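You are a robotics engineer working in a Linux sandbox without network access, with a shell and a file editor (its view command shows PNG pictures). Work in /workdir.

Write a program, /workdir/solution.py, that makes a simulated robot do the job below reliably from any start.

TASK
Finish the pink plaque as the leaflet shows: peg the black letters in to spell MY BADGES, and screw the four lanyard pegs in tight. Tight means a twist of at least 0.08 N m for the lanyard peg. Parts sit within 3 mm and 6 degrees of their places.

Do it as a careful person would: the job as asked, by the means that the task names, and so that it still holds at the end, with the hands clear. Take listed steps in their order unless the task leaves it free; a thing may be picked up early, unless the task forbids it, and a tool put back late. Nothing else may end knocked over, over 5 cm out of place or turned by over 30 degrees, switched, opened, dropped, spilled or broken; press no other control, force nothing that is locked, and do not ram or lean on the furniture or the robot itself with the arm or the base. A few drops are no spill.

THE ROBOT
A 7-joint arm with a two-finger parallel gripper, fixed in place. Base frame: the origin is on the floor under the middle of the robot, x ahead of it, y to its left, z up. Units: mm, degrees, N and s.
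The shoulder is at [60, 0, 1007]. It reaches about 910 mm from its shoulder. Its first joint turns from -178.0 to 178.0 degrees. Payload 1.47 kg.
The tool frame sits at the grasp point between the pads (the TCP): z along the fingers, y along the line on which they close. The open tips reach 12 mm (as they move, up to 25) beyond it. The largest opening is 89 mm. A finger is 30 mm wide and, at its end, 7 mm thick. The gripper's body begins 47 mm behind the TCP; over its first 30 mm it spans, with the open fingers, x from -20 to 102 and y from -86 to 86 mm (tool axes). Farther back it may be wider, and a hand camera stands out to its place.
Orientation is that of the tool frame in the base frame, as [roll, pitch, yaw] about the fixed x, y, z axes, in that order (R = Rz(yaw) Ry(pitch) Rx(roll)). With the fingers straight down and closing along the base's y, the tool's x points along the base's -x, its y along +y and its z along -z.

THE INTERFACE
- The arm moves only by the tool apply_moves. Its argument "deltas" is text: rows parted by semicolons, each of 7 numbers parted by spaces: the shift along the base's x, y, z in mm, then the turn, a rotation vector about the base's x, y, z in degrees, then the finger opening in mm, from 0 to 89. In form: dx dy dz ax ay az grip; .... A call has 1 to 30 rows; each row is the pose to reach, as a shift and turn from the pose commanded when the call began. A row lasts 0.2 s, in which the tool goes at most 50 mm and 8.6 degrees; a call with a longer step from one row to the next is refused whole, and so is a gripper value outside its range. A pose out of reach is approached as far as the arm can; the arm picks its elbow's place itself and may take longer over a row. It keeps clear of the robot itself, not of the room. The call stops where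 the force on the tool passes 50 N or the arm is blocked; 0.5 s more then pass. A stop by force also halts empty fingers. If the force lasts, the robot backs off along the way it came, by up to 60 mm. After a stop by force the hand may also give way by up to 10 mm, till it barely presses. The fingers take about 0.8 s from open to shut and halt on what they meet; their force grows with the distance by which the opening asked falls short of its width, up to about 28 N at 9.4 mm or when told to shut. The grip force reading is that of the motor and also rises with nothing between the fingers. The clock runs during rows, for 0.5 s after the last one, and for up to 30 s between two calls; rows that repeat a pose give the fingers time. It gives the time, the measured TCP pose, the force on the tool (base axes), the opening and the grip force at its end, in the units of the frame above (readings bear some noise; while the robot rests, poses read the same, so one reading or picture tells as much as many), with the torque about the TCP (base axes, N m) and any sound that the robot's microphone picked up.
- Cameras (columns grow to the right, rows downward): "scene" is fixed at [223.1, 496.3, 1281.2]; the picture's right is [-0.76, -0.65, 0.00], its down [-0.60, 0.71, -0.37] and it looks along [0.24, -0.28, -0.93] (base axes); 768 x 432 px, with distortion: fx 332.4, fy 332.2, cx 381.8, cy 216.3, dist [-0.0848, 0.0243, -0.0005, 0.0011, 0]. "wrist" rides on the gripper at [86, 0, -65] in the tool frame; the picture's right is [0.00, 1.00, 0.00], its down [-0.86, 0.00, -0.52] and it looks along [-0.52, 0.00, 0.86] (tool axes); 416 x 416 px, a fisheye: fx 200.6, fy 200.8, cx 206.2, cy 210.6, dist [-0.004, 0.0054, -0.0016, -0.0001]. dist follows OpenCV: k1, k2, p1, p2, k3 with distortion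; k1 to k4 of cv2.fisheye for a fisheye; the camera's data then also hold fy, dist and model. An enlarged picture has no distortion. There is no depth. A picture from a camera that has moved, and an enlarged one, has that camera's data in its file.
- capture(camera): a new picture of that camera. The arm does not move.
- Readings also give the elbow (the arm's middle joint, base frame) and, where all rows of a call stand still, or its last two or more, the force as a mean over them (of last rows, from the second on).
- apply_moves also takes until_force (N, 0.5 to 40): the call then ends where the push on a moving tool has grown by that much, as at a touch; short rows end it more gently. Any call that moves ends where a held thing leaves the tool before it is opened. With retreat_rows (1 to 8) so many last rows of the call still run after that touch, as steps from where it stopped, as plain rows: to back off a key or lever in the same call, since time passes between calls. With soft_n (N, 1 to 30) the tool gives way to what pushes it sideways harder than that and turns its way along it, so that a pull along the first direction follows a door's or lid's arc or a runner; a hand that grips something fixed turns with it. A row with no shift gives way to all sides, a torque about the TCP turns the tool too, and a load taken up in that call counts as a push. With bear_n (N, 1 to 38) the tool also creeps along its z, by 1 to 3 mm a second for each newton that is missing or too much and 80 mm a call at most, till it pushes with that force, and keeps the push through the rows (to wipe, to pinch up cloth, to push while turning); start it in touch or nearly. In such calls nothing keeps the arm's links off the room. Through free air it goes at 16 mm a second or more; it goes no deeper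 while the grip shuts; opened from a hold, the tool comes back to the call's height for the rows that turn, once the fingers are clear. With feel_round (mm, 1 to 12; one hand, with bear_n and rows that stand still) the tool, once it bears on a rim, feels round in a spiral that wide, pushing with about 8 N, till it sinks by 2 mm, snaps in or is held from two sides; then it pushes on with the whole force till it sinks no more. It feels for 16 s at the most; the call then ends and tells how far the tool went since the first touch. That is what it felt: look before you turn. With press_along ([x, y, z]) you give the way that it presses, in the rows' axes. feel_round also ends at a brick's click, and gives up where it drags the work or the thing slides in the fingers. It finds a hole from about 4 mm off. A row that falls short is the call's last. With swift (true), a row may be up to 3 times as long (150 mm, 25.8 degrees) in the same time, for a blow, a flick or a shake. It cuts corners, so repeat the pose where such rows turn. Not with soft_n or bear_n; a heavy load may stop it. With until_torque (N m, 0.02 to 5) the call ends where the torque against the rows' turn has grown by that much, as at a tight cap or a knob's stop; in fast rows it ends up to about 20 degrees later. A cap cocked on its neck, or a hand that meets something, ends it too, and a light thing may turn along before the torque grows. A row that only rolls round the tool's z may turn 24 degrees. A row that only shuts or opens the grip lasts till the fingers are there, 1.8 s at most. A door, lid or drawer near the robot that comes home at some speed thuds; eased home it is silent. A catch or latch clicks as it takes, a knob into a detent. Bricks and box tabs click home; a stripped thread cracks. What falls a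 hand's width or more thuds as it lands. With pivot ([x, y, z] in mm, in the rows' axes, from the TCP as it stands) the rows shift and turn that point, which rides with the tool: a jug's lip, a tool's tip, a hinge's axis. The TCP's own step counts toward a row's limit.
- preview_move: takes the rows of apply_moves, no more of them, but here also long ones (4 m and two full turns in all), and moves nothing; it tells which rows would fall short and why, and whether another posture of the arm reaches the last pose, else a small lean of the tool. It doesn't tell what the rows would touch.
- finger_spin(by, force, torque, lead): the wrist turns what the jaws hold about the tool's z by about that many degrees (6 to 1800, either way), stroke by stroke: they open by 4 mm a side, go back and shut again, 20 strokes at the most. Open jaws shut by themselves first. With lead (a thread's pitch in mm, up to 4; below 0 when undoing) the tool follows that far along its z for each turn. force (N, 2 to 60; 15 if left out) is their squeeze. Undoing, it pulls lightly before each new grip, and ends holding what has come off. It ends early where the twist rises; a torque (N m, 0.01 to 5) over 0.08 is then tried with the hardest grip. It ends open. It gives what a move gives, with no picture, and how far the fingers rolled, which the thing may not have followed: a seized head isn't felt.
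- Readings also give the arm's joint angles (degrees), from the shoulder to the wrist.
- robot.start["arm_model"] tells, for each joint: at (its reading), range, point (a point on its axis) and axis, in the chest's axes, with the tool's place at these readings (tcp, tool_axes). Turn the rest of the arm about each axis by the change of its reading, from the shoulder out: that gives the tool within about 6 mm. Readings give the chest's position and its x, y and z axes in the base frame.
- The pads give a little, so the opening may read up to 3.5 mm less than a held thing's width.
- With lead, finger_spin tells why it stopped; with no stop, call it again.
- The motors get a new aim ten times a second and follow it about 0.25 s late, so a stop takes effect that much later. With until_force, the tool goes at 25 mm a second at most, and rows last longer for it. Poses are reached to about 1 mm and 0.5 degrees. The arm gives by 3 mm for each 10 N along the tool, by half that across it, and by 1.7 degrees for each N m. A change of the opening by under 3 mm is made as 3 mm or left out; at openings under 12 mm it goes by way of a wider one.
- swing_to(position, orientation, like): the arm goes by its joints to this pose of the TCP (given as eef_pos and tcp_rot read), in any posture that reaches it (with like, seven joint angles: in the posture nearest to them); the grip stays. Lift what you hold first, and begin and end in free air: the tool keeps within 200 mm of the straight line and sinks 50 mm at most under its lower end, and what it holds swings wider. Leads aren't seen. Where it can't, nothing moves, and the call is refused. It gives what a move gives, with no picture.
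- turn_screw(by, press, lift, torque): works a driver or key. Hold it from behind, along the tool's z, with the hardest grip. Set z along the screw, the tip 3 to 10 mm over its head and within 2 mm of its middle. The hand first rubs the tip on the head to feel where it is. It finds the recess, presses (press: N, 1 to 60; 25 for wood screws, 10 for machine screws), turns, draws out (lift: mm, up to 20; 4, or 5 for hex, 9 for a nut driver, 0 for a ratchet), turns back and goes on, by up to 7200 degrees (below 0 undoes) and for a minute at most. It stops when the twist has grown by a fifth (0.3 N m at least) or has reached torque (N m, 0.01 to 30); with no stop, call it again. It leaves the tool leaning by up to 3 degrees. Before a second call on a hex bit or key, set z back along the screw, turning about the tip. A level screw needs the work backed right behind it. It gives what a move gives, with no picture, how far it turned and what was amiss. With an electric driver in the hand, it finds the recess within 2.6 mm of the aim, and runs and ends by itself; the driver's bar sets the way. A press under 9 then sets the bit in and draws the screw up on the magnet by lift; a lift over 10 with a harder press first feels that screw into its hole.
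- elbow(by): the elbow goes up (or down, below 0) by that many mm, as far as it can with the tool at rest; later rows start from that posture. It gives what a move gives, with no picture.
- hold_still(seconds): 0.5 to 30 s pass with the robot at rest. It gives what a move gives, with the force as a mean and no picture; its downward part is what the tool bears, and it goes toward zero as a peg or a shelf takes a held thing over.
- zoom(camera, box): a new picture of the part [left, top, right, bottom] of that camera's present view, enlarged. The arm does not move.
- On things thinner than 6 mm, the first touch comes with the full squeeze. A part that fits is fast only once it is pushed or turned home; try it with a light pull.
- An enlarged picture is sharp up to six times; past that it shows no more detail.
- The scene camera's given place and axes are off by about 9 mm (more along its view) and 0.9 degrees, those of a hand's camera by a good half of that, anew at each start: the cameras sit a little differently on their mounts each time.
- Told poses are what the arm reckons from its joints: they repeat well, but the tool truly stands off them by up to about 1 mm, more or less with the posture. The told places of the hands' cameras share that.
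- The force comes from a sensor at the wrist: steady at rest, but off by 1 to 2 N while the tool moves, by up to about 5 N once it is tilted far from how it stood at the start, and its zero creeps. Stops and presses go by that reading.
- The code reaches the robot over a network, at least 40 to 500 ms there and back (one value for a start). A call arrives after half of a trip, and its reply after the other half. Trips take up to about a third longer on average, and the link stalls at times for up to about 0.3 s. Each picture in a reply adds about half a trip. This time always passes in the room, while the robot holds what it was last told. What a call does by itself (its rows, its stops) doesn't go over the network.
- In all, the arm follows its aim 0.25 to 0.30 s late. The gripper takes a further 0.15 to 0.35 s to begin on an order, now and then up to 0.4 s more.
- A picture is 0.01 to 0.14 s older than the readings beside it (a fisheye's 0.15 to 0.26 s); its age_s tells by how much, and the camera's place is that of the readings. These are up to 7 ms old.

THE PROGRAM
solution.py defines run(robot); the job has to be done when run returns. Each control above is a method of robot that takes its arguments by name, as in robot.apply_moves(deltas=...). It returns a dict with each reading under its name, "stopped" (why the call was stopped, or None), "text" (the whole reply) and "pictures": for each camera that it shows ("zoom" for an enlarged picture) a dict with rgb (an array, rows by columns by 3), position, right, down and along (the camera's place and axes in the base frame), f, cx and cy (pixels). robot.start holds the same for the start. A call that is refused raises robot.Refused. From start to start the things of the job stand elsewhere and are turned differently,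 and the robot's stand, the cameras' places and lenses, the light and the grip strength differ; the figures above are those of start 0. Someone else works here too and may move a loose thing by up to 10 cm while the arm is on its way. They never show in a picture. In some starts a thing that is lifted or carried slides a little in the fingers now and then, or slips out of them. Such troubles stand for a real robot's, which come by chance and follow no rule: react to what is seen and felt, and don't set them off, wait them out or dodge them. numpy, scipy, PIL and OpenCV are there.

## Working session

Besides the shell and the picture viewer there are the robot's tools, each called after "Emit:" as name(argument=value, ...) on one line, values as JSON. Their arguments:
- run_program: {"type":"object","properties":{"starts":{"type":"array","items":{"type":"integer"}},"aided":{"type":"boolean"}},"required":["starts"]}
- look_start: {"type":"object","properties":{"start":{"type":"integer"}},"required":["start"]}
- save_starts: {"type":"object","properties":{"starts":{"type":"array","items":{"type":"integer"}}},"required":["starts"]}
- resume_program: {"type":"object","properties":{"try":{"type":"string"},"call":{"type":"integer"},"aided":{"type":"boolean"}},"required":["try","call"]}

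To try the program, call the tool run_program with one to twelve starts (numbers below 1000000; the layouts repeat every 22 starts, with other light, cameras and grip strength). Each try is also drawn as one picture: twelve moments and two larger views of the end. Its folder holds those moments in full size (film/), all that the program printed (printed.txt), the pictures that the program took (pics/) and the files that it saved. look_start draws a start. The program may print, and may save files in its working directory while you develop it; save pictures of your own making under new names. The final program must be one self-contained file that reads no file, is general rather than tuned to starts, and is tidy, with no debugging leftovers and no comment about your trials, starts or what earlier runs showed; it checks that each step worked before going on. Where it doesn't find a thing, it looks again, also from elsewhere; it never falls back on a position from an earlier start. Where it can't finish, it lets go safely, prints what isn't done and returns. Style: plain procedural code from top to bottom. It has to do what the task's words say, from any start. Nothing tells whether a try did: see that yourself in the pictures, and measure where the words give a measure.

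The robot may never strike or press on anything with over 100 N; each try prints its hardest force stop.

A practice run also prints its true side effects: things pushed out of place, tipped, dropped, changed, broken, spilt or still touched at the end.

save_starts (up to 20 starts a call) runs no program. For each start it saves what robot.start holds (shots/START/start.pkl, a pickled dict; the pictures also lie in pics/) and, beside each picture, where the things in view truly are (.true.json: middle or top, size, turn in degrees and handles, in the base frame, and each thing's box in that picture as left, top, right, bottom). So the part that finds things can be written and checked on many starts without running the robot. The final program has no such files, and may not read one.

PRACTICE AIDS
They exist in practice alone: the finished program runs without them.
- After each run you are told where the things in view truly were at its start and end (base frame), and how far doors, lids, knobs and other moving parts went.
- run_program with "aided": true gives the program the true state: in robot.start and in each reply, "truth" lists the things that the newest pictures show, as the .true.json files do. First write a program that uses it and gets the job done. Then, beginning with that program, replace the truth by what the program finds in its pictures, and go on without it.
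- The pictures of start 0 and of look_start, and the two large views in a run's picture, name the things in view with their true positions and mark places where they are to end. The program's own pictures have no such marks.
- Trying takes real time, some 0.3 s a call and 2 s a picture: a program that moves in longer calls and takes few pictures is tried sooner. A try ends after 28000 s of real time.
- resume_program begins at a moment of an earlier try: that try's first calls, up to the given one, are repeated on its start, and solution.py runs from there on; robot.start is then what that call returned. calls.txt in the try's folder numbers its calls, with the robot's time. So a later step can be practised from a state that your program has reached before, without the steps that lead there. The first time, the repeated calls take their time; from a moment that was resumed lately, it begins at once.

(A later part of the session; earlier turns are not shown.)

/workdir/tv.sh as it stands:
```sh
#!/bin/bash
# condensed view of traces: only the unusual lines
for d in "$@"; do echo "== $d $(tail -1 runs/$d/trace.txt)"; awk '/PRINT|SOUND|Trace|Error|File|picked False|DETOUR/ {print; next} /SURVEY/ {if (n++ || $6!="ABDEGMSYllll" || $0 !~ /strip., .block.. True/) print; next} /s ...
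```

Emit:
run_program(starts=[0,1,2,4,5,7,8,9,10,11,13,14], aided=true)

```text
start 0: the program ran to its end; ended at 1321 s after 612 calls; force stops 0; side effects: none; picture: runs/014_start0/film.png
truly, at the start (base frame, mm): pink badge plaque middle [587.0, 401.0, 750.0], turned -46.0 degrees; thick letter m middle [422.0, 363.0, 758.0], turned -51.0 degrees; thick letter y middle [440.0, 261.0, 752.0], turned 162.0 degrees; thick letter b middle [308.0, 590.0, 747.0], turned -47.0 degrees; thick letter a middle [844.0, 203.0, 749.0], turned 117.0 degrees; thick letter d middle [576.0, 209.0, 758.0], turned -38.0 degrees; thick letter g middle [266.0, 437.0, 753.0], turned -135.0 degrees; thick letter e middle [364.0, 315.0, 750.0], turned -9.0 degrees; thick letter s middle [371.0, 414.0, 758.0], turned -31.0 degrees; lanyard peg middle [642.0, 50.0, 751.0], turned -96.0 degrees; lanyard peg middle [576.0, 77.0, 751.0], turned -117.0 degrees; lanyard peg middle [705.0, -13.0, 751.0], turned -111.0 degrees; lanyard peg middle [752.0, 17.0, 751.0], turned -132.0 degrees; drying strip middle [447.0, 337.0, 748.0], turned -45.0 degrees
truly, at the end (base frame, mm): pink badge plaque middle [584.0, 403.0, 750.0], turned -46.0 degrees; thick letter m middle [475.0, 553.0, 761.0], turned -46.0 degrees; thick letter y middle [515.0, 513.0, 761.0], turned -46.0 degrees; thick letter b middle [564.0, 461.0, 761.0], turned -47.0 degrees; thick letter a middle [600.0, 424.0, 761.0], turned -46.0 degrees; thick letter d middle [636.0, 387.0, 761.0], turned -46.0 degrees; thick letter g middle [670.0, 351.0, 761.0], turned -46.0 degrees; thick letter s middle [735.0, 283.0, 761.0], turned -46.0 degrees; lanyard peg middle [515.0, 414.0, 776.0],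 turned -119.0 degrees; lanyard peg middle [439.0, 493.0, 776.0], turned 179.0 degrees; lanyard peg middle [592.0, 334.0, 776.0], turned -169.0 degrees; lanyard peg middle [668.0, 255.0, 776.0], turned -99.0 degrees; little name plaque middle [252.0, 712.0, 749.0], turned 39.0 degrees; drying strip middle [448.0, 338.0, 748.0], turned -45.0 degrees; plaque leaflet middle [807.0, 520.0, 873.0], turned -55.0 degrees
truly, parts that move: red gift box right inner wall turns from 90 (shut) to 0 (open) degrees: 0 at the start, 0 to 0 on the way, 0 at the end; red gift box right wall top turns from 90 (shut) to 0 (open) degrees: 0 at the start, 0 to 0 on the way, 0 at the end; red gift box right front ear turns from 90 (shut) to 0 (open) degrees: -0 at the start, -0 to -0 on the way, -0 at the end
All letters are in and all pegs are tight.

start 1: the program ran to its end; ended at 1502 s after 658 calls; force stops 0; side effects: none; picture: runs/014_start1/film.png
truly, at the start (base frame, mm): pink badge plaque middle [591.0, 352.0, 750.0], turned -46.0 degrees; thick letter m middle [395.0, 328.0, 758.0], turned -52.0 degrees; thick letter y middle [497.0, 223.0, 758.0], turned -56.0 degrees; thick letter b middle [340.0, 258.0, 747.0], turned -73.0 degrees; thick letter a middle [537.0, 39.0, 749.0], turned -159.0 degrees; thick letter d middle [546.0, 172.0, 758.0], turned -39.0 degrees; thick letter g middle [177.0, 500.0, 751.0], turned -131.0 degrees; thick letter e middle [437.0, 169.0, 750.0], turned 130.0 degrees; thick letter s middle [274.0, 361.0, 750.0], turned -119.0 degrees; lanyard peg middle [685.0, 65.0, 751.0], turned -40.0 degrees; lanyard peg middle [636.0, -43.0, 751.0], turned -54.0 degrees; lanyard peg middle [780.0, -6.0, 751.0],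 turned -179.0 degrees; lanyard peg middle [826.0, 77.0, 751.0], turned -67.0 degrees; drying strip middle [420.0, 302.0, 748.0], turned -46.0 degrees; little name plaque middle [252.0, 641.0, 749.0], turned 39.0 degrees; red gift box right inner wall middle [111.0, 674.0, 741.0], turned to 0.0 degrees (shut 90.0, open 0.0)
truly, at the end (base frame, mm): pink badge plaque middle [587.0, 353.0, 750.0], turned -46.0 degrees; thick letter m middle [480.0, 503.0, 761.0], turned -46.0 degrees; thick letter y middle [519.0, 463.0, 761.0], turned -46.0 degrees; thick letter b middle [567.0, 411.0, 761.0], turned -47.0 degrees; thick letter a middle [603.0, 374.0, 761.0], turned -46.0 degrees; thick letter d middle [640.0, 336.0, 761.0], turned -46.0 degrees; thick letter g middle [673.0, 300.0, 761.0], turned -46.0 degrees; thick letter e middle [708.0, 265.0, 761.0], turned -46.0 degrees; thick letter s middle [738.0, 232.0, 761.0], turned -46.0 degrees; lanyard peg middle [595.0, 284.0, 776.0], turned -47.0 degrees; lanyard peg middle [443.0, 443.0, 776.0], turned 120.0 degrees; lanyard peg middle [671.0, 204.0, 776.0], turned -83.0 degrees; lanyard peg middle [519.0, 364.0, 776.0], turned -69.0 degrees; little name plaque middle [252.0, 641.0, 749.0], turned 39.0 degrees; drying strip middle [420.0, 303.0, 748.0], turned -46.0 degrees; plaque leaflet middle [663.0, 575.0, 873.0], turned -47.0 degrees
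truly, parts that move: red gift box right inner wall turns from 90 (shut) to 0 (open) degrees: 0 at the start, 0 to 0 on the way, 0 at the end; red gift box right wall top turns from 90 (shut) to 0 (open) degrees: 0 at the start, 0 to 0 on the way, 0 at the end; red gift box right front ear turns from 90 (shut) to 0 (open) degrees: -0 at the start, -0 to -0 on the way, -0 at the end
All letters are in and all pegs are tight.

start 2: the program ran to its end; ended at 2213 s after 1027 calls; force stops 0; side effects: none; picture: runs/014_start2/film.png
truly, at the start (base frame, mm): pink badge plaque middle [538.0, 353.0, 750.0], turned 138.0 degrees; thick letter m middle [351.0, 292.0, 758.0], turned -51.0 degrees; thick letter y middle [455.0, 189.0, 758.0], turned -55.0 degrees; thick letter b middle [240.0, 575.0, 747.0], turned 68.0 degrees; thick letter a middle [558.0, 86.0, 758.0], turned -58.0 degrees; thick letter d middle [505.0, 138.0, 758.0], turned -38.0 degrees; thick letter g middle [137.0, 496.0, 750.0], turned -154.0 degrees; thick letter e middle [355.0, 191.0, 750.0], turned -58.0 degrees; thick letter s middle [238.0, 302.0, 750.0], turned 13.0 degrees; lanyard peg middle [410.0, 119.0, 751.0], turned -157.0 degrees; lanyard peg middle [699.0, 51.0, 751.0], turned -107.0 degrees; lanyard peg middle [805.0, 149.0, 751.0], turned -45.0 degrees; lanyard peg middle [521.0, 28.0, 751.0], turned -84.0 degrees; drying strip middle [377.0, 267.0, 748.0], turned -45.0 degrees; drying block middle [639.0, 5.0, 748.0], turned -45.0 degrees
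truly, at the end (base frame, mm): pink badge plaque middle [532.0, 353.0, 750.0], turned 138.0 degrees; thick letter m middle [650.0, 211.0, 761.0], turned 138.0 degrees; thick letter y middle [609.0, 248.0, 761.0], turned 138.0 degrees; thick letter b middle [556.0, 296.0, 761.0], turned 138.0 degrees; thick letter a middle [518.0, 331.0, 761.0], turned 138.0 degrees; thick letter d middle [479.0, 366.0, 761.0], turned 138.0 degrees; thick letter g middle [443.0, 399.0, 761.0], turned 138.0 degrees; thick letter e middle [406.0, 432.0, 761.0], turned 138.0 degrees; thick letter s middle [373.0, 462.0, 761.0], turned 138.0 degrees; lanyard peg middle [683.0, 273.0, 776.0], turned -63.0 degrees; lanyard peg middle [439.0, 495.0, 776.0], turned 99.0 degrees; lanyard peg middle [601.0, 347.0, 776.0], turned -78.0 degrees; lanyard peg middle [520.0, 421.0, 776.0], turned 128.0 degrees; drying block middle [639.0, 5.0, 748.0], turned -45.0 degrees; drying strip middle [377.0, 267.0, 748.0], turned -45.0 degrees; plaque leaflet middle [695.0, 539.0, 873.0], turned -55.0 degrees
truly, parts that move: red gift box right front ear turns from 90 (shut) to 0 (open) degrees: -0 at the start, -0 to -0 on the way, -0 at the end; red gift box right inner wall turns from 90 (shut) to 0 (open) degrees: 0 at the start, 0 to 0 on the way, 0 at the end; red gift box right wall top turns from 90 (shut) to 0 (open) degrees: 0 at the start, 0 to 0 on the way, 0 at the end
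Setback with the G: it slipped out of the fingers.
Setback with the lanyard peg: it did not screw down.
Setback with the lanyard peg: the plaque has moved.
Setback with the lanyard peg: the plaque has moved.
Setback with the lanyard peg: the plaque has moved.
Setback with the lanyard peg: the plaque has moved.
Setback with the lanyard peg: the plaque has moved.
Setback with the lanyard peg: the plaque has moved.
Setback with the lanyard peg: the hand met something.
All letters are in and all pegs are tight.

start 4: the program ran to its end; ended at 1533 s after 711 calls; force stops 0; side effects: none; picture: runs/014_start4/film.png
truly, at the start (base frame, mm): pink badge plaque middle [506.0, 277.0, 750.0], turned -42.0 degrees; thick letter m middle [351.0, 221.0, 758.0], turned -51.0 degrees; thick letter y middle [455.0, 118.0, 758.0], turned -55.0 degrees; thick letter b middle [247.0, 326.0, 758.0], turned -57.0 degrees; thick letter a middle [791.0, 67.0, 749.0], turned 64.0 degrees; thick letter d middle [505.0, 68.0, 758.0], turned -38.0 degrees; thick letter g middle [114.0, 455.0, 750.0], turned -63.0 degrees; thick letter e middle [349.0, 126.0, 750.0], turned 40.0 degrees; thick letter s middle [253.0, 232.0, 749.0], turned -89.0 degrees; lanyard peg middle [703.0, -82.0, 751.0], turned 78.0 degrees; lanyard peg middle [397.0, 65.0, 751.0], turned 63.0 degrees; lanyard peg middle [456.0, -9.0, 751.0], turned -134.0 degrees; lanyard peg middle [524.0, -57.0, 751.0], turned 76.0 degrees; drying strip middle [377.0, 196.0, 748.0], turned -45.0 degrees; little name plaque middle [181.0, 571.0, 749.0], turned 39.0 degrees; red gift box right inner wall middle [40.0, 603.0, 741.0], turned to 0.0 degrees (shut 90.0, open 0.0)
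truly, at the end (base frame, mm): pink badge plaque middle [503.0, 275.0, 750.0], turned -43.0 degrees; thick letter m middle [388.0, 419.0, 761.0], turned -43.0 degrees; thick letter y middle [429.0, 381.0, 761.0], turned -43.0 degrees; thick letter b middle [480.0, 332.0, 761.0], turned -43.0 degrees; thick letter a middle [518.0, 296.0, 761.0], turned -43.0 degrees; thick letter d middle [557.0, 261.0, 761.0], turned -43.0 degrees; thick letter g middle [593.0, 228.0, 761.0], turned -43.0 degrees; thick letter e middle [629.0, 194.0, 761.0], turned -43.0 degrees; thick letter s middle [661.0, 164.0, 761.0], turned -43.0 degrees; lanyard peg middle [596.0, 132.0, 776.0], turned 90.0 degrees; lanyard peg middle [515.0, 207.0, 776.0], turned -58.0 degrees; lanyard peg middle [435.0, 282.0, 776.0], turned -79.0 degrees; lanyard peg middle [354.0, 357.0, 776.0], turned 124.0 degrees; little name plaque middle [181.0, 571.0, 749.0], turned 39.0 degrees; drying strip middle [377.0, 196.0, 748.0], turned -45.0 degrees; red gift box right inner wall middle [40.0, 603.0, 741.0], turned to 0.0 degrees (shut 90.0, open 0.0)
truly, parts that move: red gift box right inner wall turns from 90 (shut) to 0 (open) degrees: 0 at the start, 0 to 0 on the way, 0 at the end; red gift box right wall top turns from 90 (shut) to 0 (open) degrees: 0 at the start, 0 to 0 on the way, 0 at the end; red gift box right front ear turns from 90 (shut) to 0 (open) degrees: -0 at the start, -0 to -0 on the way, -0 at the end; red gift box right back ear turns from 90 (shut) to 0 (open) degrees: 0 at the start, 0 to 0 on the way, 0 at the end
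All letters are in and all pegs are tight.

start 5: the program ran to its end; ended at 1333 s after 628 calls; force stops 0; side effects: none; picture: runs/014_start5/film.png
truly, at the start (base frame, mm): pink badge plaque middle [549.0, 420.0, 750.0], turned -45.0 degrees; thick letter m middle [387.0, 328.0, 758.0], turned -51.0 degrees; thick letter y middle [490.0, 224.0, 758.0], turned -55.0 degrees; thick letter b middle [222.0, 408.0, 753.0], turned 116.0 degrees; thick letter a middle [593.0, 121.0, 758.0], turned -58.0 degrees; thick letter d middle [550.0, 48.0, 748.0], turned -78.0 degrees; thick letter g middle [282.0, 628.0, 750.0], turned 79.0 degrees; thick letter e middle [437.0, 277.0, 758.0], turned -34.0 degrees; thick letter s middle [313.0, 284.0, 750.0], turned -150.0 degrees; lanyard peg middle [639.0, 41.0, 772.0], turned -45.0 degrees; lanyard peg middle [726.0, 134.0, 751.0], turned 77.0 degrees; lanyard peg middle [801.0, 144.0, 751.0], turned 4.0 degrees; lanyard peg middle [594.0, 1.0, 751.0], turned 58.0 degrees; drying block middle [674.0, 41.0, 748.0], turned -45.0 degrees; drying strip middle [412.0, 302.0, 748.0], turned -45.0 degrees
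truly, at the end (base frame, mm): pink badge plaque middle [547.0, 419.0, 750.0], turned -45.0 degrees; thick letter m middle [436.0, 568.0, 761.0], turned -45.0 degrees; thick letter y middle [476.0, 528.0, 761.0], turned -45.0 degrees; thick letter b middle [527.0, 477.0, 761.0], turned -45.0 degrees; thick letter a middle [563.0, 441.0, 761.0], turned -45.0 degrees; thick letter d middle [600.0, 404.0, 761.0], turned -45.0 degrees; thick letter g middle [635.0, 369.0, 761.0], turned -46.0 degrees; thick letter e middle [669.0, 334.0, 761.0], turned -45.0 degrees; thick letter s middle [701.0, 303.0, 761.0], turned -45.0 degrees; lanyard peg middle [401.0, 507.0, 776.0], turned -49.0 degrees; lanyard peg middle [556.0, 351.0, 776.0], turned -86.0 degrees; lanyard peg middle [634.0, 273.0, 776.0], turned -28.0 degrees; lanyard peg middle [479.0, 429.0, 776.0], turned -20.0 degrees; little name plaque middle [217.0, 677.0, 749.0], turned 39.0 degrees; drying strip middle [412.0, 302.0, 748.0], turned -45.0 degrees; plaque leaflet middle [720.0, 596.0, 873.0], turned -47.0 degrees
truly, parts that move: red gift box right front ear turns from 90 (shut) to 0 (open) degrees: -0 at the start, -0 to -0 on the way, -0 at the end; red gift box right inner wall turns from 90 (shut) to 0 (open) degrees: 0 at the start, 0 to 0 on the way, 0 at the end; red gift box right wall top turns from 90 (shut) to 0 (open) degrees: 0 at the start, 0 to 0 on the way, 0 at the end
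Setback with the S: it is not where it was.
All letters are in and all pegs are tight.

start 7: the program ran to its end; ended at 2993 s after 1672 calls; force stops 0; side effects: none; picture: runs/014_start7/film.png
truly, at the start (base frame, mm): pink badge plaque middle [557.0, 329.0, 750.0], turned -46.0 degrees; thick letter m middle [387.0, 257.0, 758.0], turned -51.0 degrees; thick letter y middle [467.0, 71.0, 749.0], turned -65.0 degrees; thick letter b middle [381.0, 165.0, 747.0], turned 36.0 degrees; thick letter a middle [593.0, 50.0, 758.0], turned -58.0 degrees; thick letter d middle [540.0, 103.0, 758.0], turned -38.0 degrees; thick letter g middle [169.0, 482.0, 750.0], turned 83.0 degrees; thick letter e middle [352.0, 359.0, 753.0], turned -151.0 degrees; thick letter s middle [257.0, 275.0, 750.0], turned 118.0 degrees; lanyard peg middle [504.0, 23.0, 751.0], turned -175.0 degrees; lanyard peg middle [577.0, -50.0, 751.0], turned 180.0 degrees; lanyard peg middle [765.0, 77.0, 751.0], turned -117.0 degrees; lanyard peg middle [539.0, -10.0, 751.0], turned -175.0 degrees; drying block middle [674.0, -30.0, 748.0], turned -45.0 degrees; drying strip middle [412.0, 231.0, 748.0], turned -45.0 degrees
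truly, at the end (base frame, mm): pink badge plaque middle [554.0, 327.0, 750.0], turned -46.0 degrees; thick letter m middle [445.0, 476.0, 761.0], turned -46.0 degrees; thick letter y middle [484.0, 436.0, 761.0], turned -46.0 degrees; thick letter b middle [534.0, 385.0, 761.0], turned -46.0 degrees; thick letter a middle [570.0, 348.0, 761.0], turned -45.0 degrees; thick letter d middle [607.0, 311.0, 761.0], turned -46.0 degrees; thick letter g middle [641.0, 275.0, 761.0], turned -46.0 degrees; thick letter e middle [675.0, 240.0, 761.0], turned -45.0 degrees; thick letter s middle [707.0, 209.0, 761.0], turned -46.0 degrees; lanyard peg middle [563.0, 258.0, 776.0], turned -75.0 degrees; lanyard peg middle [409.0, 416.0, 776.0], turned 27.0 degrees; lanyard peg middle [486.0, 337.0, 776.0], turned -76.0 degrees; little name plaque middle [217.0, 606.0, 749.0], turned 39.0 degrees; drying strip middle [413.0, 232.0, 748.0], turned -45.0 degrees; red gift box right inner wall middle [75.0, 639.0, 741.0], turned to 0.0 degrees (shut 90.0, open 0.0); plaque leaflet middle [697.0, 504.0, 873.0], turned -40.0 degrees
truly, parts that move: red gift box right front ear turns from 90 (shut) to 0 (open) degrees: -0 at the start, -0 to -0 on the way, -0 at the end; red gift box right inner wall turns from 90 (shut) to 0 (open) degrees: 0 at the start, 0 to 0 on the way, 0 at the end; red gift box right wall top turns from 90 (shut) to 0 (open) degrees: 0 at the start, 0 to 0 on the way, 0 at the end; red gift box right back ear turns from 90 (shut) to 0 (open) degrees: 0 at the start, 0 to 0 on the way, 0 at the end
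Setback with the lanyard peg: the plaque has moved.
Setback with the lanyard peg: it would not go into its holes.
Setback with the lanyard peg: it would not go into its holes.
Setback with the lanyard peg: it would not go into its holes.
Setback with the lanyard peg: it would not go into its holes.
Setback with the lanyard peg: it would not go into its holes.
Setback with the lanyard peg: it would not go into its holes.
All letters are in and all pegs are tight.

start 8: the program ran to its end; ended at 1494 s after 718 calls; force stops 0; side effects: none; picture: runs/014_start8/film.png
truly, at the start (base frame, mm): pink badge plaque middle [591.0, 301.0, 750.0], turned -48.0 degrees; thick letter m middle [387.0, 257.0, 758.0], turned -51.0 degrees; thick letter y middle [490.0, 153.0, 758.0], turned -55.0 degrees; thick letter b middle [129.0, 485.0, 747.0], turned 33.0 degrees; thick letter a middle [394.0, 134.0, 749.0], turned -142.0 degrees; thick letter d middle [459.0, 84.0, 748.0], turned -59.0 degrees; thick letter g middle [152.0, 397.0, 750.0], turned -107.0 degrees; thick letter e middle [346.0, 189.0, 750.0], turned -60.0 degrees; thick letter s middle [255.0, 506.0, 750.0], turned 127.0 degrees; lanyard peg middle [661.0, 31.0, 751.0], turned -24.0 degrees; lanyard peg middle [516.0, 24.0, 751.0], turned -37.0 degrees; lanyard peg middle [786.0, 28.0, 751.0], turned -20.0 degrees; lanyard peg middle [695.0, -53.0, 772.0], turned -49.0 degrees; drying strip middle [412.0, 231.0, 748.0], turned -45.0 degrees; plaque leaflet middle [744.0, 469.0, 873.0], turned -51.0 degrees; little name plaque middle [217.0, 606.0, 749.0], turned 39.0 degrees
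truly, at the end (base frame, mm): pink badge plaque middle [590.0, 298.0, 750.0], turned -49.0 degrees; thick letter m middle [488.0, 453.0, 761.0], turned -49.0 degrees; thick letter y middle [525.0, 411.0, 761.0], turned -49.0 degrees; thick letter b middle [573.0, 357.0, 761.0], turned -49.0 degrees; thick letter a middle [606.0, 318.0, 761.0], turned -49.0 degrees; thick letter d middle [641.0, 279.0, 761.0], turned -48.0 degrees; thick letter g middle [673.0, 242.0, 761.0], turned -49.0 degrees; thick letter e middle [706.0, 206.0, 761.0], turned -49.0 degrees; thick letter s middle [735.0, 172.0, 761.0], turned -49.0 degrees; lanyard peg middle [667.0, 147.0, 776.0], turned 78.0 degrees; lanyard peg middle [594.0, 229.0, 776.0], turned -73.0 degrees; lanyard peg middle [522.0, 312.0, 776.0], turned -55.0 degrees; lanyard peg middle [449.0, 394.0, 776.0], turned -97.0 degrees; little name plaque middle [217.0, 606.0, 749.0], turned 39.0 degrees; drying strip middle [412.0, 231.0, 748.0], turned -45.0 degrees; plaque leaflet middle [744.0, 469.0, 873.0], turned -51.0 degrees
truly, parts that move: red gift box right inner wall turns from 90 (shut) to 0 (open) degrees: 0 at the start, 0 to 0 on the way, 0 at the end; red gift box right wall top turns from 90 (shut) to 0 (open) degrees: 0 at the start, 0 to 0 on the way, 0 at the end; red gift box right front ear turns from 90 (shut) to 0 (open) degrees: -0 at the start, -0 to -0 on the way, -0 at the end; red gift box right back ear turns from 90 (shut) to 0 (open) degrees: 0 at the start, 0 to 0 on the way, 0 at the end
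All letters are in and all pegs are tight.

start 9: the program ran to its end; ended at 1509 s after 779 calls; force stops 0; side effects: none; picture: runs/014_start9/film.png
truly, at the start (base frame, mm): pink badge plaque middle [505.0, 274.0, 750.0], turned -46.0 degrees; thick letter m middle [351.0, 221.0, 758.0], turned -51.0 degrees; thick letter y middle [455.0, 118.0, 758.0], turned -55.0 degrees; thick letter b middle [127.0, 442.0, 747.0], turned -86.0 degrees; thick letter a middle [558.0, 15.0, 758.0], turned -58.0 degrees; thick letter d middle [505.0, 68.0, 758.0], turned -38.0 degrees; thick letter g middle [315.0, 571.0, 750.0], turned 101.0 degrees; thick letter e middle [393.0, 75.0, 750.0], turned 23.0 degrees; thick letter s middle [306.0, 170.0, 750.0], turned 52.0 degrees; lanyard peg middle [786.0, 78.0, 751.0], turned -97.0 degrees; lanyard peg middle [633.0, -132.0, 751.0], turned -51.0 degrees; lanyard peg middle [542.0, -98.0, 751.0], turned -168.0 degrees; lanyard peg middle [467.0, -11.0, 751.0], turned -68.0 degrees; drying strip middle [377.0, 196.0, 748.0], turned -45.0 degrees; drying block middle [648.0, -56.0, 748.0], turned -43.0 degrees
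truly, at the end (base frame, mm): pink badge plaque middle [503.0, 269.0, 750.0], turned -46.0 degrees; thick letter m middle [394.0, 419.0, 761.0], turned -46.0 degrees; thick letter y middle [433.0, 378.0, 761.0], turned -46.0 degrees; thick letter b middle [482.0, 327.0, 761.0], turned -46.0 degrees; thick letter a middle [518.0, 290.0, 761.0], turned -45.0 degrees; thick letter d middle [555.0, 252.0, 761.0], turned -46.0 degrees; thick letter g middle [589.0, 217.0, 761.0], turned -46.0 degrees; thick letter e middle [624.0, 182.0, 761.0], turned -46.0 degrees; thick letter s middle [655.0, 150.0, 761.0], turned -45.0 degrees; lanyard peg middle [434.0, 279.0, 776.0], turned -55.0 degrees; lanyard peg middle [511.0, 200.0, 776.0], turned -91.0 degrees; lanyard peg middle [588.0, 121.0, 776.0], turned -69.0 degrees; lanyard peg middle [357.0, 358.0, 776.0], turned 134.0 degrees; little name plaque middle [181.0, 571.0, 749.0], turned 39.0 degrees; drying strip middle [377.0, 196.0, 748.0], turned -45.0 degrees; red gift box right inner wall middle [40.0, 603.0, 741.0], turned to 0.0 degrees (shut 90.0, open 0.0)
truly, parts that move: red gift box right front ear turns from 90 (shut) to 0 (open) degrees: -0 at the start, -0 to -0 on the way, -0 at the end; red gift box right inner wall turns from 90 (shut) to 0 (open) degrees: 0 at the start, 0 to 0 on the way, 0 at the end; red gift box right wall top turns from 90 (shut) to 0 (open) degrees: 0 at the start, 0 to 0 on the way, 0 at the end; red gift box right back ear turns from 90 (shut) to 0 (open) degrees: 0 at the start, 0 to 0 on the way, 0 at the end
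Setback with the lanyard peg: it sits badly in the fingers.
Setback with the lanyard peg: the plaque has moved.
Setback with the lanyard peg: it sits badly in the fingers.
All letters are in and all pegs are tight.

start 10: the program ran to its end; ended at 1364 s after 600 calls; force stops 0; side effects: none; picture: runs/014_start10/film.png
truly, at the start (base frame, mm): pink badge plaque middle [565.0, 351.0, 750.0], turned -45.0 degrees; thick letter m middle [351.0, 292.0, 758.0], turned -51.0 degrees; thick letter y middle [422.0, 154.0, 755.0], turned 65.0 degrees; thick letter b middle [130.0, 526.0, 747.0], turned -81.0 degrees; thick letter a middle [538.0, 40.0, 755.0], turned 36.0 degrees; thick letter d middle [462.0, 76.0, 748.0], turned -139.0 degrees; thick letter g middle [113.0, 438.0, 750.0], turned -38.0 degrees; thick letter e middle [336.0, 195.0, 750.0], turned 148.0 degrees; thick letter s middle [270.0, 575.0, 750.0], turned -170.0 degrees; lanyard peg middle [735.0, 76.0, 751.0], turned 158.0 degrees; lanyard peg middle [587.0, -75.0, 751.0], turned -107.0 degrees; lanyard peg middle [555.0, -19.0, 751.0], turned -168.0 degrees; lanyard peg middle [709.0, 32.0, 751.0], turned 159.0 degrees; drying strip middle [377.0, 267.0, 748.0], turned -45.0 degrees; little name plaque middle [181.0, 641.0, 749.0], turned 39.0 degrees; red gift box right inner wall middle [40.0, 674.0, 741.0], turned to 0.0 degrees (shut 90.0, open 0.0)
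truly, at the end (base frame, mm): pink badge plaque middle [561.0, 350.0, 750.0], turned -45.0 degrees; thick letter m middle [450.0, 497.0, 761.0], turned -45.0 degrees; thick letter y middle [489.0, 457.0, 761.0], turned -45.0 degrees; thick letter b middle [540.0, 407.0, 761.0], turned -45.0 degrees; thick letter a middle [576.0, 371.0, 761.0], turned -45.0 degrees; thick letter d middle [614.0, 334.0, 761.0], turned -45.0 degrees; thick letter g middle [648.0, 299.0, 761.0], turned -45.0 degrees; thick letter e middle [683.0, 265.0, 761.0], turned -45.0 degrees; thick letter s middle [715.0, 233.0, 761.0], turned -45.0 degrees; lanyard peg middle [649.0, 203.0, 776.0], turned -100.0 degrees; lanyard peg middle [493.0, 358.0, 776.0], turned -41.0 degrees; lanyard peg middle [414.0, 436.0, 776.0], turned 142.0 degrees; lanyard peg middle [571.0, 281.0, 776.0], turned -69.0 degrees; little name plaque middle [181.0, 641.0, 749.0], turned 39.0 degrees; drying strip middle [377.0, 267.0, 748.0], turned -45.0 degrees; red gift box right inner wall middle [40.0, 674.0, 741.0], turned to 0.0 degrees (shut 90.0, open 0.0)
truly, parts that move: red gift box right inner wall turns from 90 (shut) to 0 (open) degrees: 0 at the start, 0 to 0 on the way, 0 at the end; red gift box right wall top turns from 90 (shut) to 0 (open) degrees: 0 at the start, 0 to 0 on the way, 0 at the end; red gift box right front ear turns from 90 (shut) to 0 (open) degrees: -0 at the start, -0 to -0 on the way, -0 at the end
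All letters are in and all pegs are tight.

start 11: the program ran to its end; ended at 1790 s after 958 calls; force stops 0; side effects: none; picture: runs/014_start11/film.png
truly, at the start (base frame, mm): pink badge plaque middle [522.0, 518.0, 750.0], turned -44.0 degrees; thick letter m middle [387.0, 398.0, 758.0], turned -51.0 degrees; thick letter y middle [490.0, 295.0, 758.0], turned -55.0 degrees; thick letter b middle [205.0, 647.0, 747.0], turned 129.0 degrees; thick letter a middle [593.0, 192.0, 758.0], turned -58.0 degrees; thick letter d middle [540.0, 244.0, 758.0], turned -38.0 degrees; thick letter g middle [395.0, 277.0, 750.0], turned 27.0 degrees; thick letter e middle [314.0, 363.0, 750.0], turned 27.0 degrees; thick letter s middle [266.0, 604.0, 750.0], turned 45.0 degrees; lanyard peg middle [481.0, 185.0, 751.0], turned -127.0 degrees; lanyard peg middle [438.0, 228.0, 751.0], turned -152.0 degrees; lanyard peg middle [757.0, 141.0, 751.0], turned -112.0 degrees; lanyard peg middle [611.0, 133.0, 751.0], turned 21.0 degrees; drying strip middle [412.0, 373.0, 748.0], turned -45.0 degrees
truly, at the end (base frame, mm): pink badge plaque middle [523.0, 518.0, 750.0], turned -44.0 degrees; thick letter m middle [409.0, 664.0, 761.0], turned -44.0 degrees; thick letter y middle [449.0, 625.0, 761.0], turned -44.0 degrees; thick letter b middle [501.0, 576.0, 761.0], turned -44.0 degrees; thick letter a middle [538.0, 540.0, 761.0], turned -44.0 degrees; thick letter d middle [576.0, 503.0, 761.0], turned -43.0 degrees; thick letter g middle [611.0, 469.0, 761.0], turned -44.0 degrees; thick letter e middle [646.0, 435.0, 761.0], turned -44.0 degrees; thick letter s middle [679.0, 405.0, 761.0], turned -44.0 degrees; lanyard peg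 middle [454.0, 526.0, 776.0], turned -51.0 degrees; lanyard peg middle [375.0, 602.0, 776.0], turned -164.0 degrees; lanyard peg middle [533.0, 450.0, 776.0], turned -51.0 degrees; lanyard peg middle [611.0, 133.0, 751.0], turned 21.0 degrees; little name plaque middle [217.0, 747.0, 749.0], turned 39.0 degrees; drying strip middle [412.0, 373.0, 748.0], turned -45.0 degrees; plaque leaflet middle [768.0, 568.0, 873.0], turned -41.0 degrees
truly, parts that move: red gift box right inner wall turns from 90 (shut) to 0 (open) degrees: 0 at the start, 0 to 0 on the way, 0 at the end; red gift box right wall top turns from 90 (shut) to 0 (open) degrees: 0 at the start, 0 to 0 on the way, 0 at the end; red gift box right front ear turns from 90 (shut) to 0 (open) degrees: -0 at the start, -0 to -0 on the way, -0 at the end; red gift box right back ear turns from 90 (shut) to 0 (open) degrees: 0 at the start, 0 to 0 on the way, 0 at the end; red gift box right outer wall turns from 90 (shut) to 0 (open) degrees: 0 at the start, 0 to 0 on the way, 0 at the end
Setback with the S: it is not where it was.
Setback with the lanyard peg: no grasp was found.
Setback with the lanyard peg: no grasp was found.
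Setback with the lanyard peg: no grasp was found.
Setback with the lanyard peg: no grasp was found.
Setback with the lanyard peg: no grasp was found.
Setback with the lanyard peg: no grasp was found.
Setback with the lanyard peg: no grasp was found.
Setback with the lanyard peg: no grasp was found.
Setback with the lanyard peg: no grasp was found.
Setback with the lanyard peg: no grasp was found.
Setback with the lanyard peg: no grasp was found.
Setback with the lanyard peg: no grasp was found.
Setback with the lanyard peg: no grasp was found.
Setback with the lanyard peg: no grasp was found.
Setback with the lanyard peg: no grasp was found.
Setback with the lanyard peg: no grasp was found.
Setback with the lanyard peg: no grasp was found.
Setback with the lanyard peg: no grasp was found.
Not done: lanyard peg

start 13: the program ran to its end; ended at 1266 s after 601 calls; force stops 0; side effects: none; picture: runs/014_start13/film.png
truly, at the start (base frame, mm): pink badge plaque middle [410.0, 465.0, 750.0], turned -41.0 degrees; thick letter m middle [316.0, 328.0, 758.0], turned -51.0 degrees; thick letter y middle [455.0, 57.0, 748.0], turned -140.0 degrees; thick letter b middle [212.0, 432.0, 758.0], turned -57.0 degrees; thick letter a middle [522.0, 121.0, 758.0], turned -58.0 degrees; thick letter d middle [702.0, 260.0, 748.0], turned 31.0 degrees; thick letter g middle [84.0, 580.0, 750.0], turned -106.0 degrees; thick letter e middle [366.0, 277.0, 758.0], turned -34.0 degrees; thick letter s middle [236.0, 322.0, 750.0], turned -135.0 degrees; lanyard peg middle [626.0, 127.0, 751.0], turned 136.0 degrees; lanyard peg middle [590.0, 169.0, 751.0], turned 137.0 degrees; lanyard peg middle [642.0, -35.0, 750.0], turned -51.0 degrees; lanyard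 peg middle [689.0, 95.0, 751.0], turned 58.0 degrees; drying strip middle [341.0, 302.0, 748.0], turned -45.0 degrees; drying block middle [603.0, 41.0, 748.0], turned -45.0 degrees
truly, at the end (base frame, mm): pink badge plaque middle [409.0, 461.0, 750.0], turned -42.0 degrees; thick letter m middle [290.0, 602.0, 761.0], turned -42.0 degrees; thick letter y middle [332.0, 565.0, 761.0], turned -42.0 degrees; thick letter b middle [385.0, 518.0, 761.0], turned -42.0 degrees; thick letter a middle [423.0, 483.0, 761.0], turned -42.0 degrees; thick letter d middle [462.0, 449.0, 761.0], turned -42.0 degrees; thick letter g middle [499.0, 416.0, 761.0], turned -42.0 degrees; lanyard peg middle [258.0, 540.0, 776.0], turned 152.0 degrees; lanyard peg middle [340.0, 467.0, 776.0], turned -25.0 degrees; lanyard peg middle [422.0, 393.0, 776.0], turned -55.0 degrees; little name plaque middle [146.0, 677.0, 749.0], turned 39.0 degrees; red gift box right inner wall middle [4.0, 709.0, 741.0], turned to 0.0 degrees (shut 90.0, open 0.0); red gift box right wall top middle [-15.0, 728.0, 741.0], turned to 0.0 degrees (shut 90.0, open 0.0); red gift box right back ear middle [20.0, 806.0, 741.0], turned to 0.0 degrees (shut 90.0, open 0.0); red gift box right outer wall middle [-34.0, 748.0, 741.0], turned to 0.0 degrees (shut 90.0, open 0.0); red gift box right front ear middle [-92.0, 694.0, 741.0], turned to -0.0 degrees (shut 90.0, open 0.0)
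truly, parts that move: red gift box right inner wall turns from 90 (shut) to 0 (open) degrees: 0 at the start, 0 to 0 on the way, 0 at the end; red gift box right wall top turns from 90 (shut) to 0 (open) degrees: 0 at the start, 0 to 0 on the way, 0 at the end; red gift box right front ear turns from 90 (shut) to 0 (open) degrees: -0 at the start, -0 to -0 on the way, -0 at the end; red gift box right outer wall turns from 90 (shut) to 0 (open) degrees: 0 at the start, 0 to 0 on the way, 0 at the end; red gift box right back ear turns from 90 (shut) to 0 (open) degrees: 0 at the start, 0 to 0 on the way, 0 at the end
All letters are in and all pegs are tight.

start 14: the program ran to its end; ended at 3476 s after 2213 calls; force stops 0; side effects: none; picture: runs/014_start14/film.png
truly, at the start (base frame, mm): pink badge plaque middle [449.0, 526.0, 750.0], turned -44.0 degrees; thick letter m middle [245.0, 469.0, 758.0], turned -51.0 degrees; thick letter y middle [349.0, 238.0, 749.0], turned -93.0 degrees; thick letter b middle [288.0, 318.0, 747.0], turned -141.0 degrees; thick letter a middle [452.0, 262.0, 758.0], turned -58.0 degrees; thick letter d middle [187.0, 423.0, 748.0], turned 2.0 degrees; thick letter g middle [17.0, 683.0, 750.0], turned 95.0 degrees; thick letter e middle [296.0, 418.0, 758.0], turned -34.0 degrees; thick letter s middle [216.0, 811.0, 750.0], turned -34.0 degrees; lanyard peg middle [684.0, 281.0, 751.0], turned -158.0 degrees; lanyard peg middle [567.0, 236.0, 751.0], turned 27.0 degrees; lanyard peg middle [526.0, 78.0, 751.0], turned -55.0 degrees; lanyard peg middle [634.0, 259.0, 751.0], turned 78.0 degrees; drying strip middle [271.0, 443.0, 748.0], turned -45.0 degrees; drying block middle [532.0,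 182.0, 748.0], turned -45.0 degrees
truly, at the end (base frame, mm): pink badge plaque middle [445.0, 529.0, 750.0], turned -45.0 degrees; thick letter m middle [333.0, 676.0, 761.0], turned -45.0 degrees; thick letter y middle [373.0, 637.0, 761.0], turned -45.0 degrees; thick letter b middle [424.0, 586.0, 761.0], turned -45.0 degrees; thick letter a middle [460.0, 550.0, 761.0], turned -45.0 degrees; thick letter d middle [498.0, 513.0, 761.0], turned -45.0 degrees; thick letter g middle [532.0, 479.0, 761.0], turned -45.0 degrees; thick letter e middle [567.0, 445.0, 761.0], turned -44.0 degrees; thick letter s middle [599.0, 414.0, 761.0], turned -45.0 degrees; lanyard peg middle [455.0, 461.0, 776.0], turned -35.0 degrees; lanyard peg middle [533.0, 384.0, 776.0], turned -29.0 degrees; lanyard peg middle [377.0, 538.0, 776.0], turned -71.0 degrees; lanyard peg middle [298.0, 616.0, 776.0], turned 138.0 degrees; little name plaque middle [75.0, 818.0, 749.0], turned 39.0 degrees; drying strip middle [271.0, 443.0, 748.0], turned -45.0 degrees; red gift box right inner wall middle [-66.0, 851.0, 741.0], turned to 0.0 degrees (shut 90.0, open 0.0)
truly, parts that move: red gift box right inner wall turns from 90 (shut) to 0 (open) degrees: 0 at the start, 0 to 0 on the way, 0 at the end; red gift box right front ear turns from 90 (shut) to 0 (open) degrees: -0 at the start, -0 to -0 on the way, -0 at the end; red gift box right wall top turns from 90 (shut) to 0 (open) degrees: 0 at the start, 0 to 0 on the way, 0 at the end; red gift box right back ear turns from 90 (shut) to 0 (open) degrees: 0 at the start, 0 to 0 on the way, 0 at the end; red gift box right outer wall turns from 90 (shut) to 0 (open) degrees: 0 at the start, 0 to 0 on the way, 0 at the end
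Setback with the B: it slipped out of the fingers.
Setback with the S: the plaque has moved.
Setback with the S: the plaque has moved.
Setback with the S: the plaque has moved.
Setback with the S: the plaque has moved.
Setback with the S: the plaque has moved.
Setback with the S: the plaque has moved.
Setback with the S: the plaque has moved.
Setback with the S: the plaque has moved.
Setback with the S: the plaque has moved.
Setback with the S: the plaque has moved.
Setback with the S: the plaque has moved.
Setback with the S: the plaque has moved.
Setback with the lanyard peg: it slipped out of the fingers.
Setback with the S: the plaque has moved.
Setback with the S: the plaque has moved.
Setback with the S: the plaque has moved.
Setback with the S: the plaque has moved.
Setback with the S: the plaque has moved.
Setback with the S: the plaque has moved.
Setback with the S: the plaque has moved.
Setback with the S: the plaque has moved.
Setback with the S: the plaque has moved.
Setback with the S: the plaque has moved.
Setback with the S: the plaque has moved.
Setback with the S: the plaque has moved.
Setback with the S: the plaque has moved.
Setback with the S: the plaque has moved.
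Setback with the S: the plaque has moved.
While putting it down: it slipped out of the fingers.
All letters are in and all pegs are tight.
```

```bash
cd /workdir && ./tv.sh 014_start{0,1,4,5,8,9,10,13} | sed 's/ cost.*q / /'
```

```text
== 014_start0 [1320s #114 c498] real 2037
[105s #22 c69] SURVEY 14 ABDEGMSYllll [] True [587.4, 401.1, 759.1]
[265s #43 c140] MOVE A DETOUR at [843.0, 204.0, 753.0] tilt 13.0 [17.0, 70.0, 0.0, 53.0, -39.0, 27.0, 37.0]
[1090s #101 c423] MOVE lanyard peg DETOUR at [752.0, 24.0, 751.0] tilt 81.0 [1.0, 53.0, 0.0, 72.0, 2.0, 48.0, 20.
== 014_start1 [1501s #120 c538] real 2247
[124s #22 c71] SURVEY 14 ABDEGMSYllll [] True [591.9, 352.5, 759.7]
[449s #63 c222]   touch [0.8, 0.0, 0.0] -> 6.77 F [-0.8, 0.1, 0.4]
[461s #64 c230]   touch [0.4, 0.7, 0.0] -> 6.8 F [-0.5, 0.2, 0.5]
[473s #65 c238]   touch [-0.4, 0.7, 0.0] -> 6.04 F [0.2, -0.7, 0.6]
[484s #66 c245]   touch [-0.8, 0.0, 0.0] -> 0.28 F [-0.3, 0.0, 1.2]
[638s #86 c316]    plaque [-1.44, -3.04, -0.63] 0.61 
[799s #89 c344] MOVE lanyard peg DETOUR at [819.0, 76.0, 752.0] tilt 83.0 [5.0, 63.0, 0.0, 56.0, 1.0, 48.0, -4.0]
[1028s #98 c405] MOVE lanyard peg DETOUR at [680.0, 60.0, 752.0] tilt 83.0 [6.0, 44.0, 0.0, 87.0, 0.0, 48.0, -123
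[1258s #107 c468] MOVE lanyard peg DETOUR at [785.0, 1.0, 752.0] tilt 82.0 [1.0, 58.0, 0.0, 65.0, -6.0, 49.0, -147.
== 014_start4 [1532s #126 c585] real 2336
[123s #22 c71] SURVEY 14 ABDEGMSYllll [] True [507.1, 276.3, 759.3]
[555s #77 c267]   touch [0.8, 0.0, 0.0] -> 6.6 F [-0.1, -1.3, -0.7]
[567s #78 c275]   touch [0.4, 0.7, 0.0] -> 8.01 F [-0.1, -1.5, 0.1]
[578s #79 c282]   touch [-0.4, 0.7, 0.0] -> -0.18 F [-0.2, -1.4, 0.0]
[656s #87 c326]   touch [1.2, 0.0, 0.0] -> 8.77 F [-0.3, -1.0, -0.6]
[667s #88 c334]   touch [0.6, 1.0, 0.0] -> 8.98 F [-0.1, -1.1, -0.6]
[679s #89 c342]   touch [-0.6, 1.0, 0.0] -> 8.9 F [-0.2, -1.1, -0.5]
[691s #90 c350]   touch [-1.2, 0.0, 0.0] -> 8.7 F [-0.4, -1.2, -0.3]
[702s #91 c358]   touch [-0.6, -1.0, 0.0] -> 9.03 F [-0.1, -1.0, -0.6]
[710s #92 c363]   touch [0.6, -1.0, 0.0] -> 8.91 F [-0.1, -1.1, -0.8]
[722s #93 c371]   touch [2.4, 0.0, 0.0] -> 8.78 F [0.0, -1.1, -0.7]
[733s #94 c379]   touch [1.2, 2.1, 0.0] -> 8.79 F [-0.1, -1.1, -0.7]
[741s #95 c384]   touch [-1.2, 2.1, 0.0] -> 8.86 F [-0.1, -1.0, -0.8]
[752s #96 c392]   touch [-2.4, 0.0, 0.0] -> 8.19 F [0.1, -1.1, -0.7]
[764s #97 c400]   touch [-1.2, -2.1, 0.0] -> 6.21 F [0.1, -1.1, -0.5]
[1285s #113 c510] MOVE lanyard peg DETOUR at [698.0, -88.0, 752.0] tilt 82.0 [-6.0, 54.0, 0.0, 69.0, -6.0, 63.0, 4
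== 014_start5 [1333s #120 c508] real 2073
[111s #22 c70] SURVEY 14 ABDEGMSYllll [] True [548.3, 419.2, 759.4]
[185s #28 c97]   touch [0.8, 0.0, 0.0] -> 5.41 F [-0.4, -0.4, -0.4]
[196s #29 c105]   touch [0.4, 0.7, 0.0] -> 6.51 F [0.0, -0.2, 0.3]
[207s #30 c113]   touch [-0.4, 0.7, 0.0] -> 6.32 F [0.1, -0.7, 0.7]
[217s #31 c120]   touch [-0.8, 0.0, 0.0] -> 0.32 F [0.4, -0.7, -0.2]
[507s #77 c277] PRINT Setback with the S: it is not where it was.
[526s #81 c288] SURVEY 4 A*B*D*E*G*M*SY*llll ['strip', 'block'] True [548.3, 420.0, 759.4]
== 014_start8 [1494s #128 c590] real 2297
[108s #22 c70] SURVEY 14 ABDEGMSYllll [] True [590.7, 300.4, 758.6]
[188s #28 c100]   touch [0.8, 0.0, 0.0] -> 5.45 F [-0.1, -0.5, -0.2]
[199s #29 c108]   touch [0.4, 0.7, 0.0] -> 6.88 F [0.2, -0.6, 0.0]
[208s #30 c114]   touch [-0.4, 0.7, 0.0] -> 5.68 F [0.3, -0.5, -0.2]
[218s #31 c121]   touch [-0.8, 0.0, 0.0] -> -0.29 F [0.6, -0.5, 0.2]
[324s #46 c179]   touch [0.8, 0.0, 0.0] -> 6.87 F [-0.6, -0.8, 0.5]
[335s #47 c187]   touch [0.4, 0.7, 0.0] -> 6.27 F [-0.2, -0.4, 0.5]
[346s #48 c195]   touch [-0.4, 0.7, 0.0] -> 6.82 F [0.0, -0.7, 0.5]
[355s #49 c201]   touch [-0.8, 0.0, 0.0] -> 0.37 F [0.2, -0.5, 0.2]
[549s #78 c304]   touch [0.8, 0.0, 0.0] -> 7.24 F [-0.3, -1.0, -0.1]
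[560s #79 c312]   touch [0.4, 0.7, 0.0] -> 8.14 F [-0.2, -0.9, 1.0]
[572s #80 c320]   touch [-0.4, 0.7, 0.0] -> 7.35 F [-0.2, -1.0, 0.1]
[582s #81 c327]   touch [-0.8, 0.0, 0.0] -> -0.15 F [0.0, -0.8, 1.0]
[647s #89 c364]   touch [0.8, 0.0, 0.0] -> 7.87 F [-0.4, -1.1, 0.6]
[657s #90 c371]   touch [0.4, 0.7, 0.0] -> 8.09 F [-0.1, -1.0, 0.8]
[668s #91 c379]   touch [-0.4, 0.7, 0.0] -> 6.49 F [0.2, -0.6, 0.2]
[678s #92 c386]   touch [-0.8, 0.0, 0.0] -> -0.03 F [-0.5, -0.6, 0.9]
[1258s #115 c524] MOVE lanyard peg DETOUR at [657.0, 25.0, 751.0] tilt 83.0 [3.0, 38.0, 0.0, 97.0, 1.0, 44.0, -13
== 014_start9 [1509s #145 c634] real 2265
[96s #22 c68] SURVEY 14 ABDEGMSYllll [] True [505.2, 273.0, 758.6]
[515s #83 c291] PRINT Setback with the lanyard peg: it sits badly in the fingers.
[553s #87 c314] SURVEY 4 A*B*D*E*G*M*S*Y*llll ['strip', 'block'] True [505.2, 273.4, 758.3]
[585s #91 c332] PRINT Setback with the lanyard peg: the plaque has moved.
[625s #95 c354] SURVEY 4 A*B*D*E*G*M*S*Y*llll ['strip', 'block'] True [505.2, 273.3, 758.3]
[662s #99 c373] PRINT Setback with the lanyard peg: it sits badly in the fingers.
[755s #113 c432] SURVEY 14 A*B*D*E*G*M*S*Y*llll ['strip', 'block'] True [505.0, 273.3, 758.3]
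[1164s #131 c548]    plaque [1.01, 1.44, 0.01] 0.0 
== 014_start10 [1363s #113 c487] real 2044
[112s #22 c68] SURVEY 14 ABDEGMSYllll [] True [564.4, 351.6, 758.2]
[188s #28 c96]   touch [0.8, 0.0, 0.0] -> 5.89 F [0.0, 0.0, 0.2]
[200s #29 c104]   touch [0.4, 0.7, 0.0] -> 5.7 F [0.4, 0.3, -0.1]
[212s #30 c111]   touch [-0.4, 0.7, 0.0] -> -0.0 F [0.6, 0.4, 0.6]
[811s #92 c356]    plaque [0.73, 1.5, 0.01] 0.0 
[1001s #99 c400]    plaque [-0.11, 1.78, 0.01] 0.0 
[1189s #106 c447]    plaque [0.86, 1.71, 0.02] 0.0 
== 014_start13 [1266s #114 c487] real 2012
[107s #22 c70] SURVEY 14 ABDEGMSYllll [] True [410.1, 464.7, 759.1]
[185s #28 c99]   touch [0.8, 0.0, 0.0] -> -0.17 F [-0.4, 0.4, 0.1]
[284s #43 c158]   touch [0.8, 0.0, 0.0] -> 5.77 F [-0.6, -0.9, -0.2]
[294s #44 c166]   touch [0.4, 0.7, 0.0] -> 6.02 F [-0.3, 0.3, 0.1]
[304s #45 c173]   touch [-0.4, 0.7, 0.0] -> 0.04 F [-0.4, 0.1, 0.5]
```

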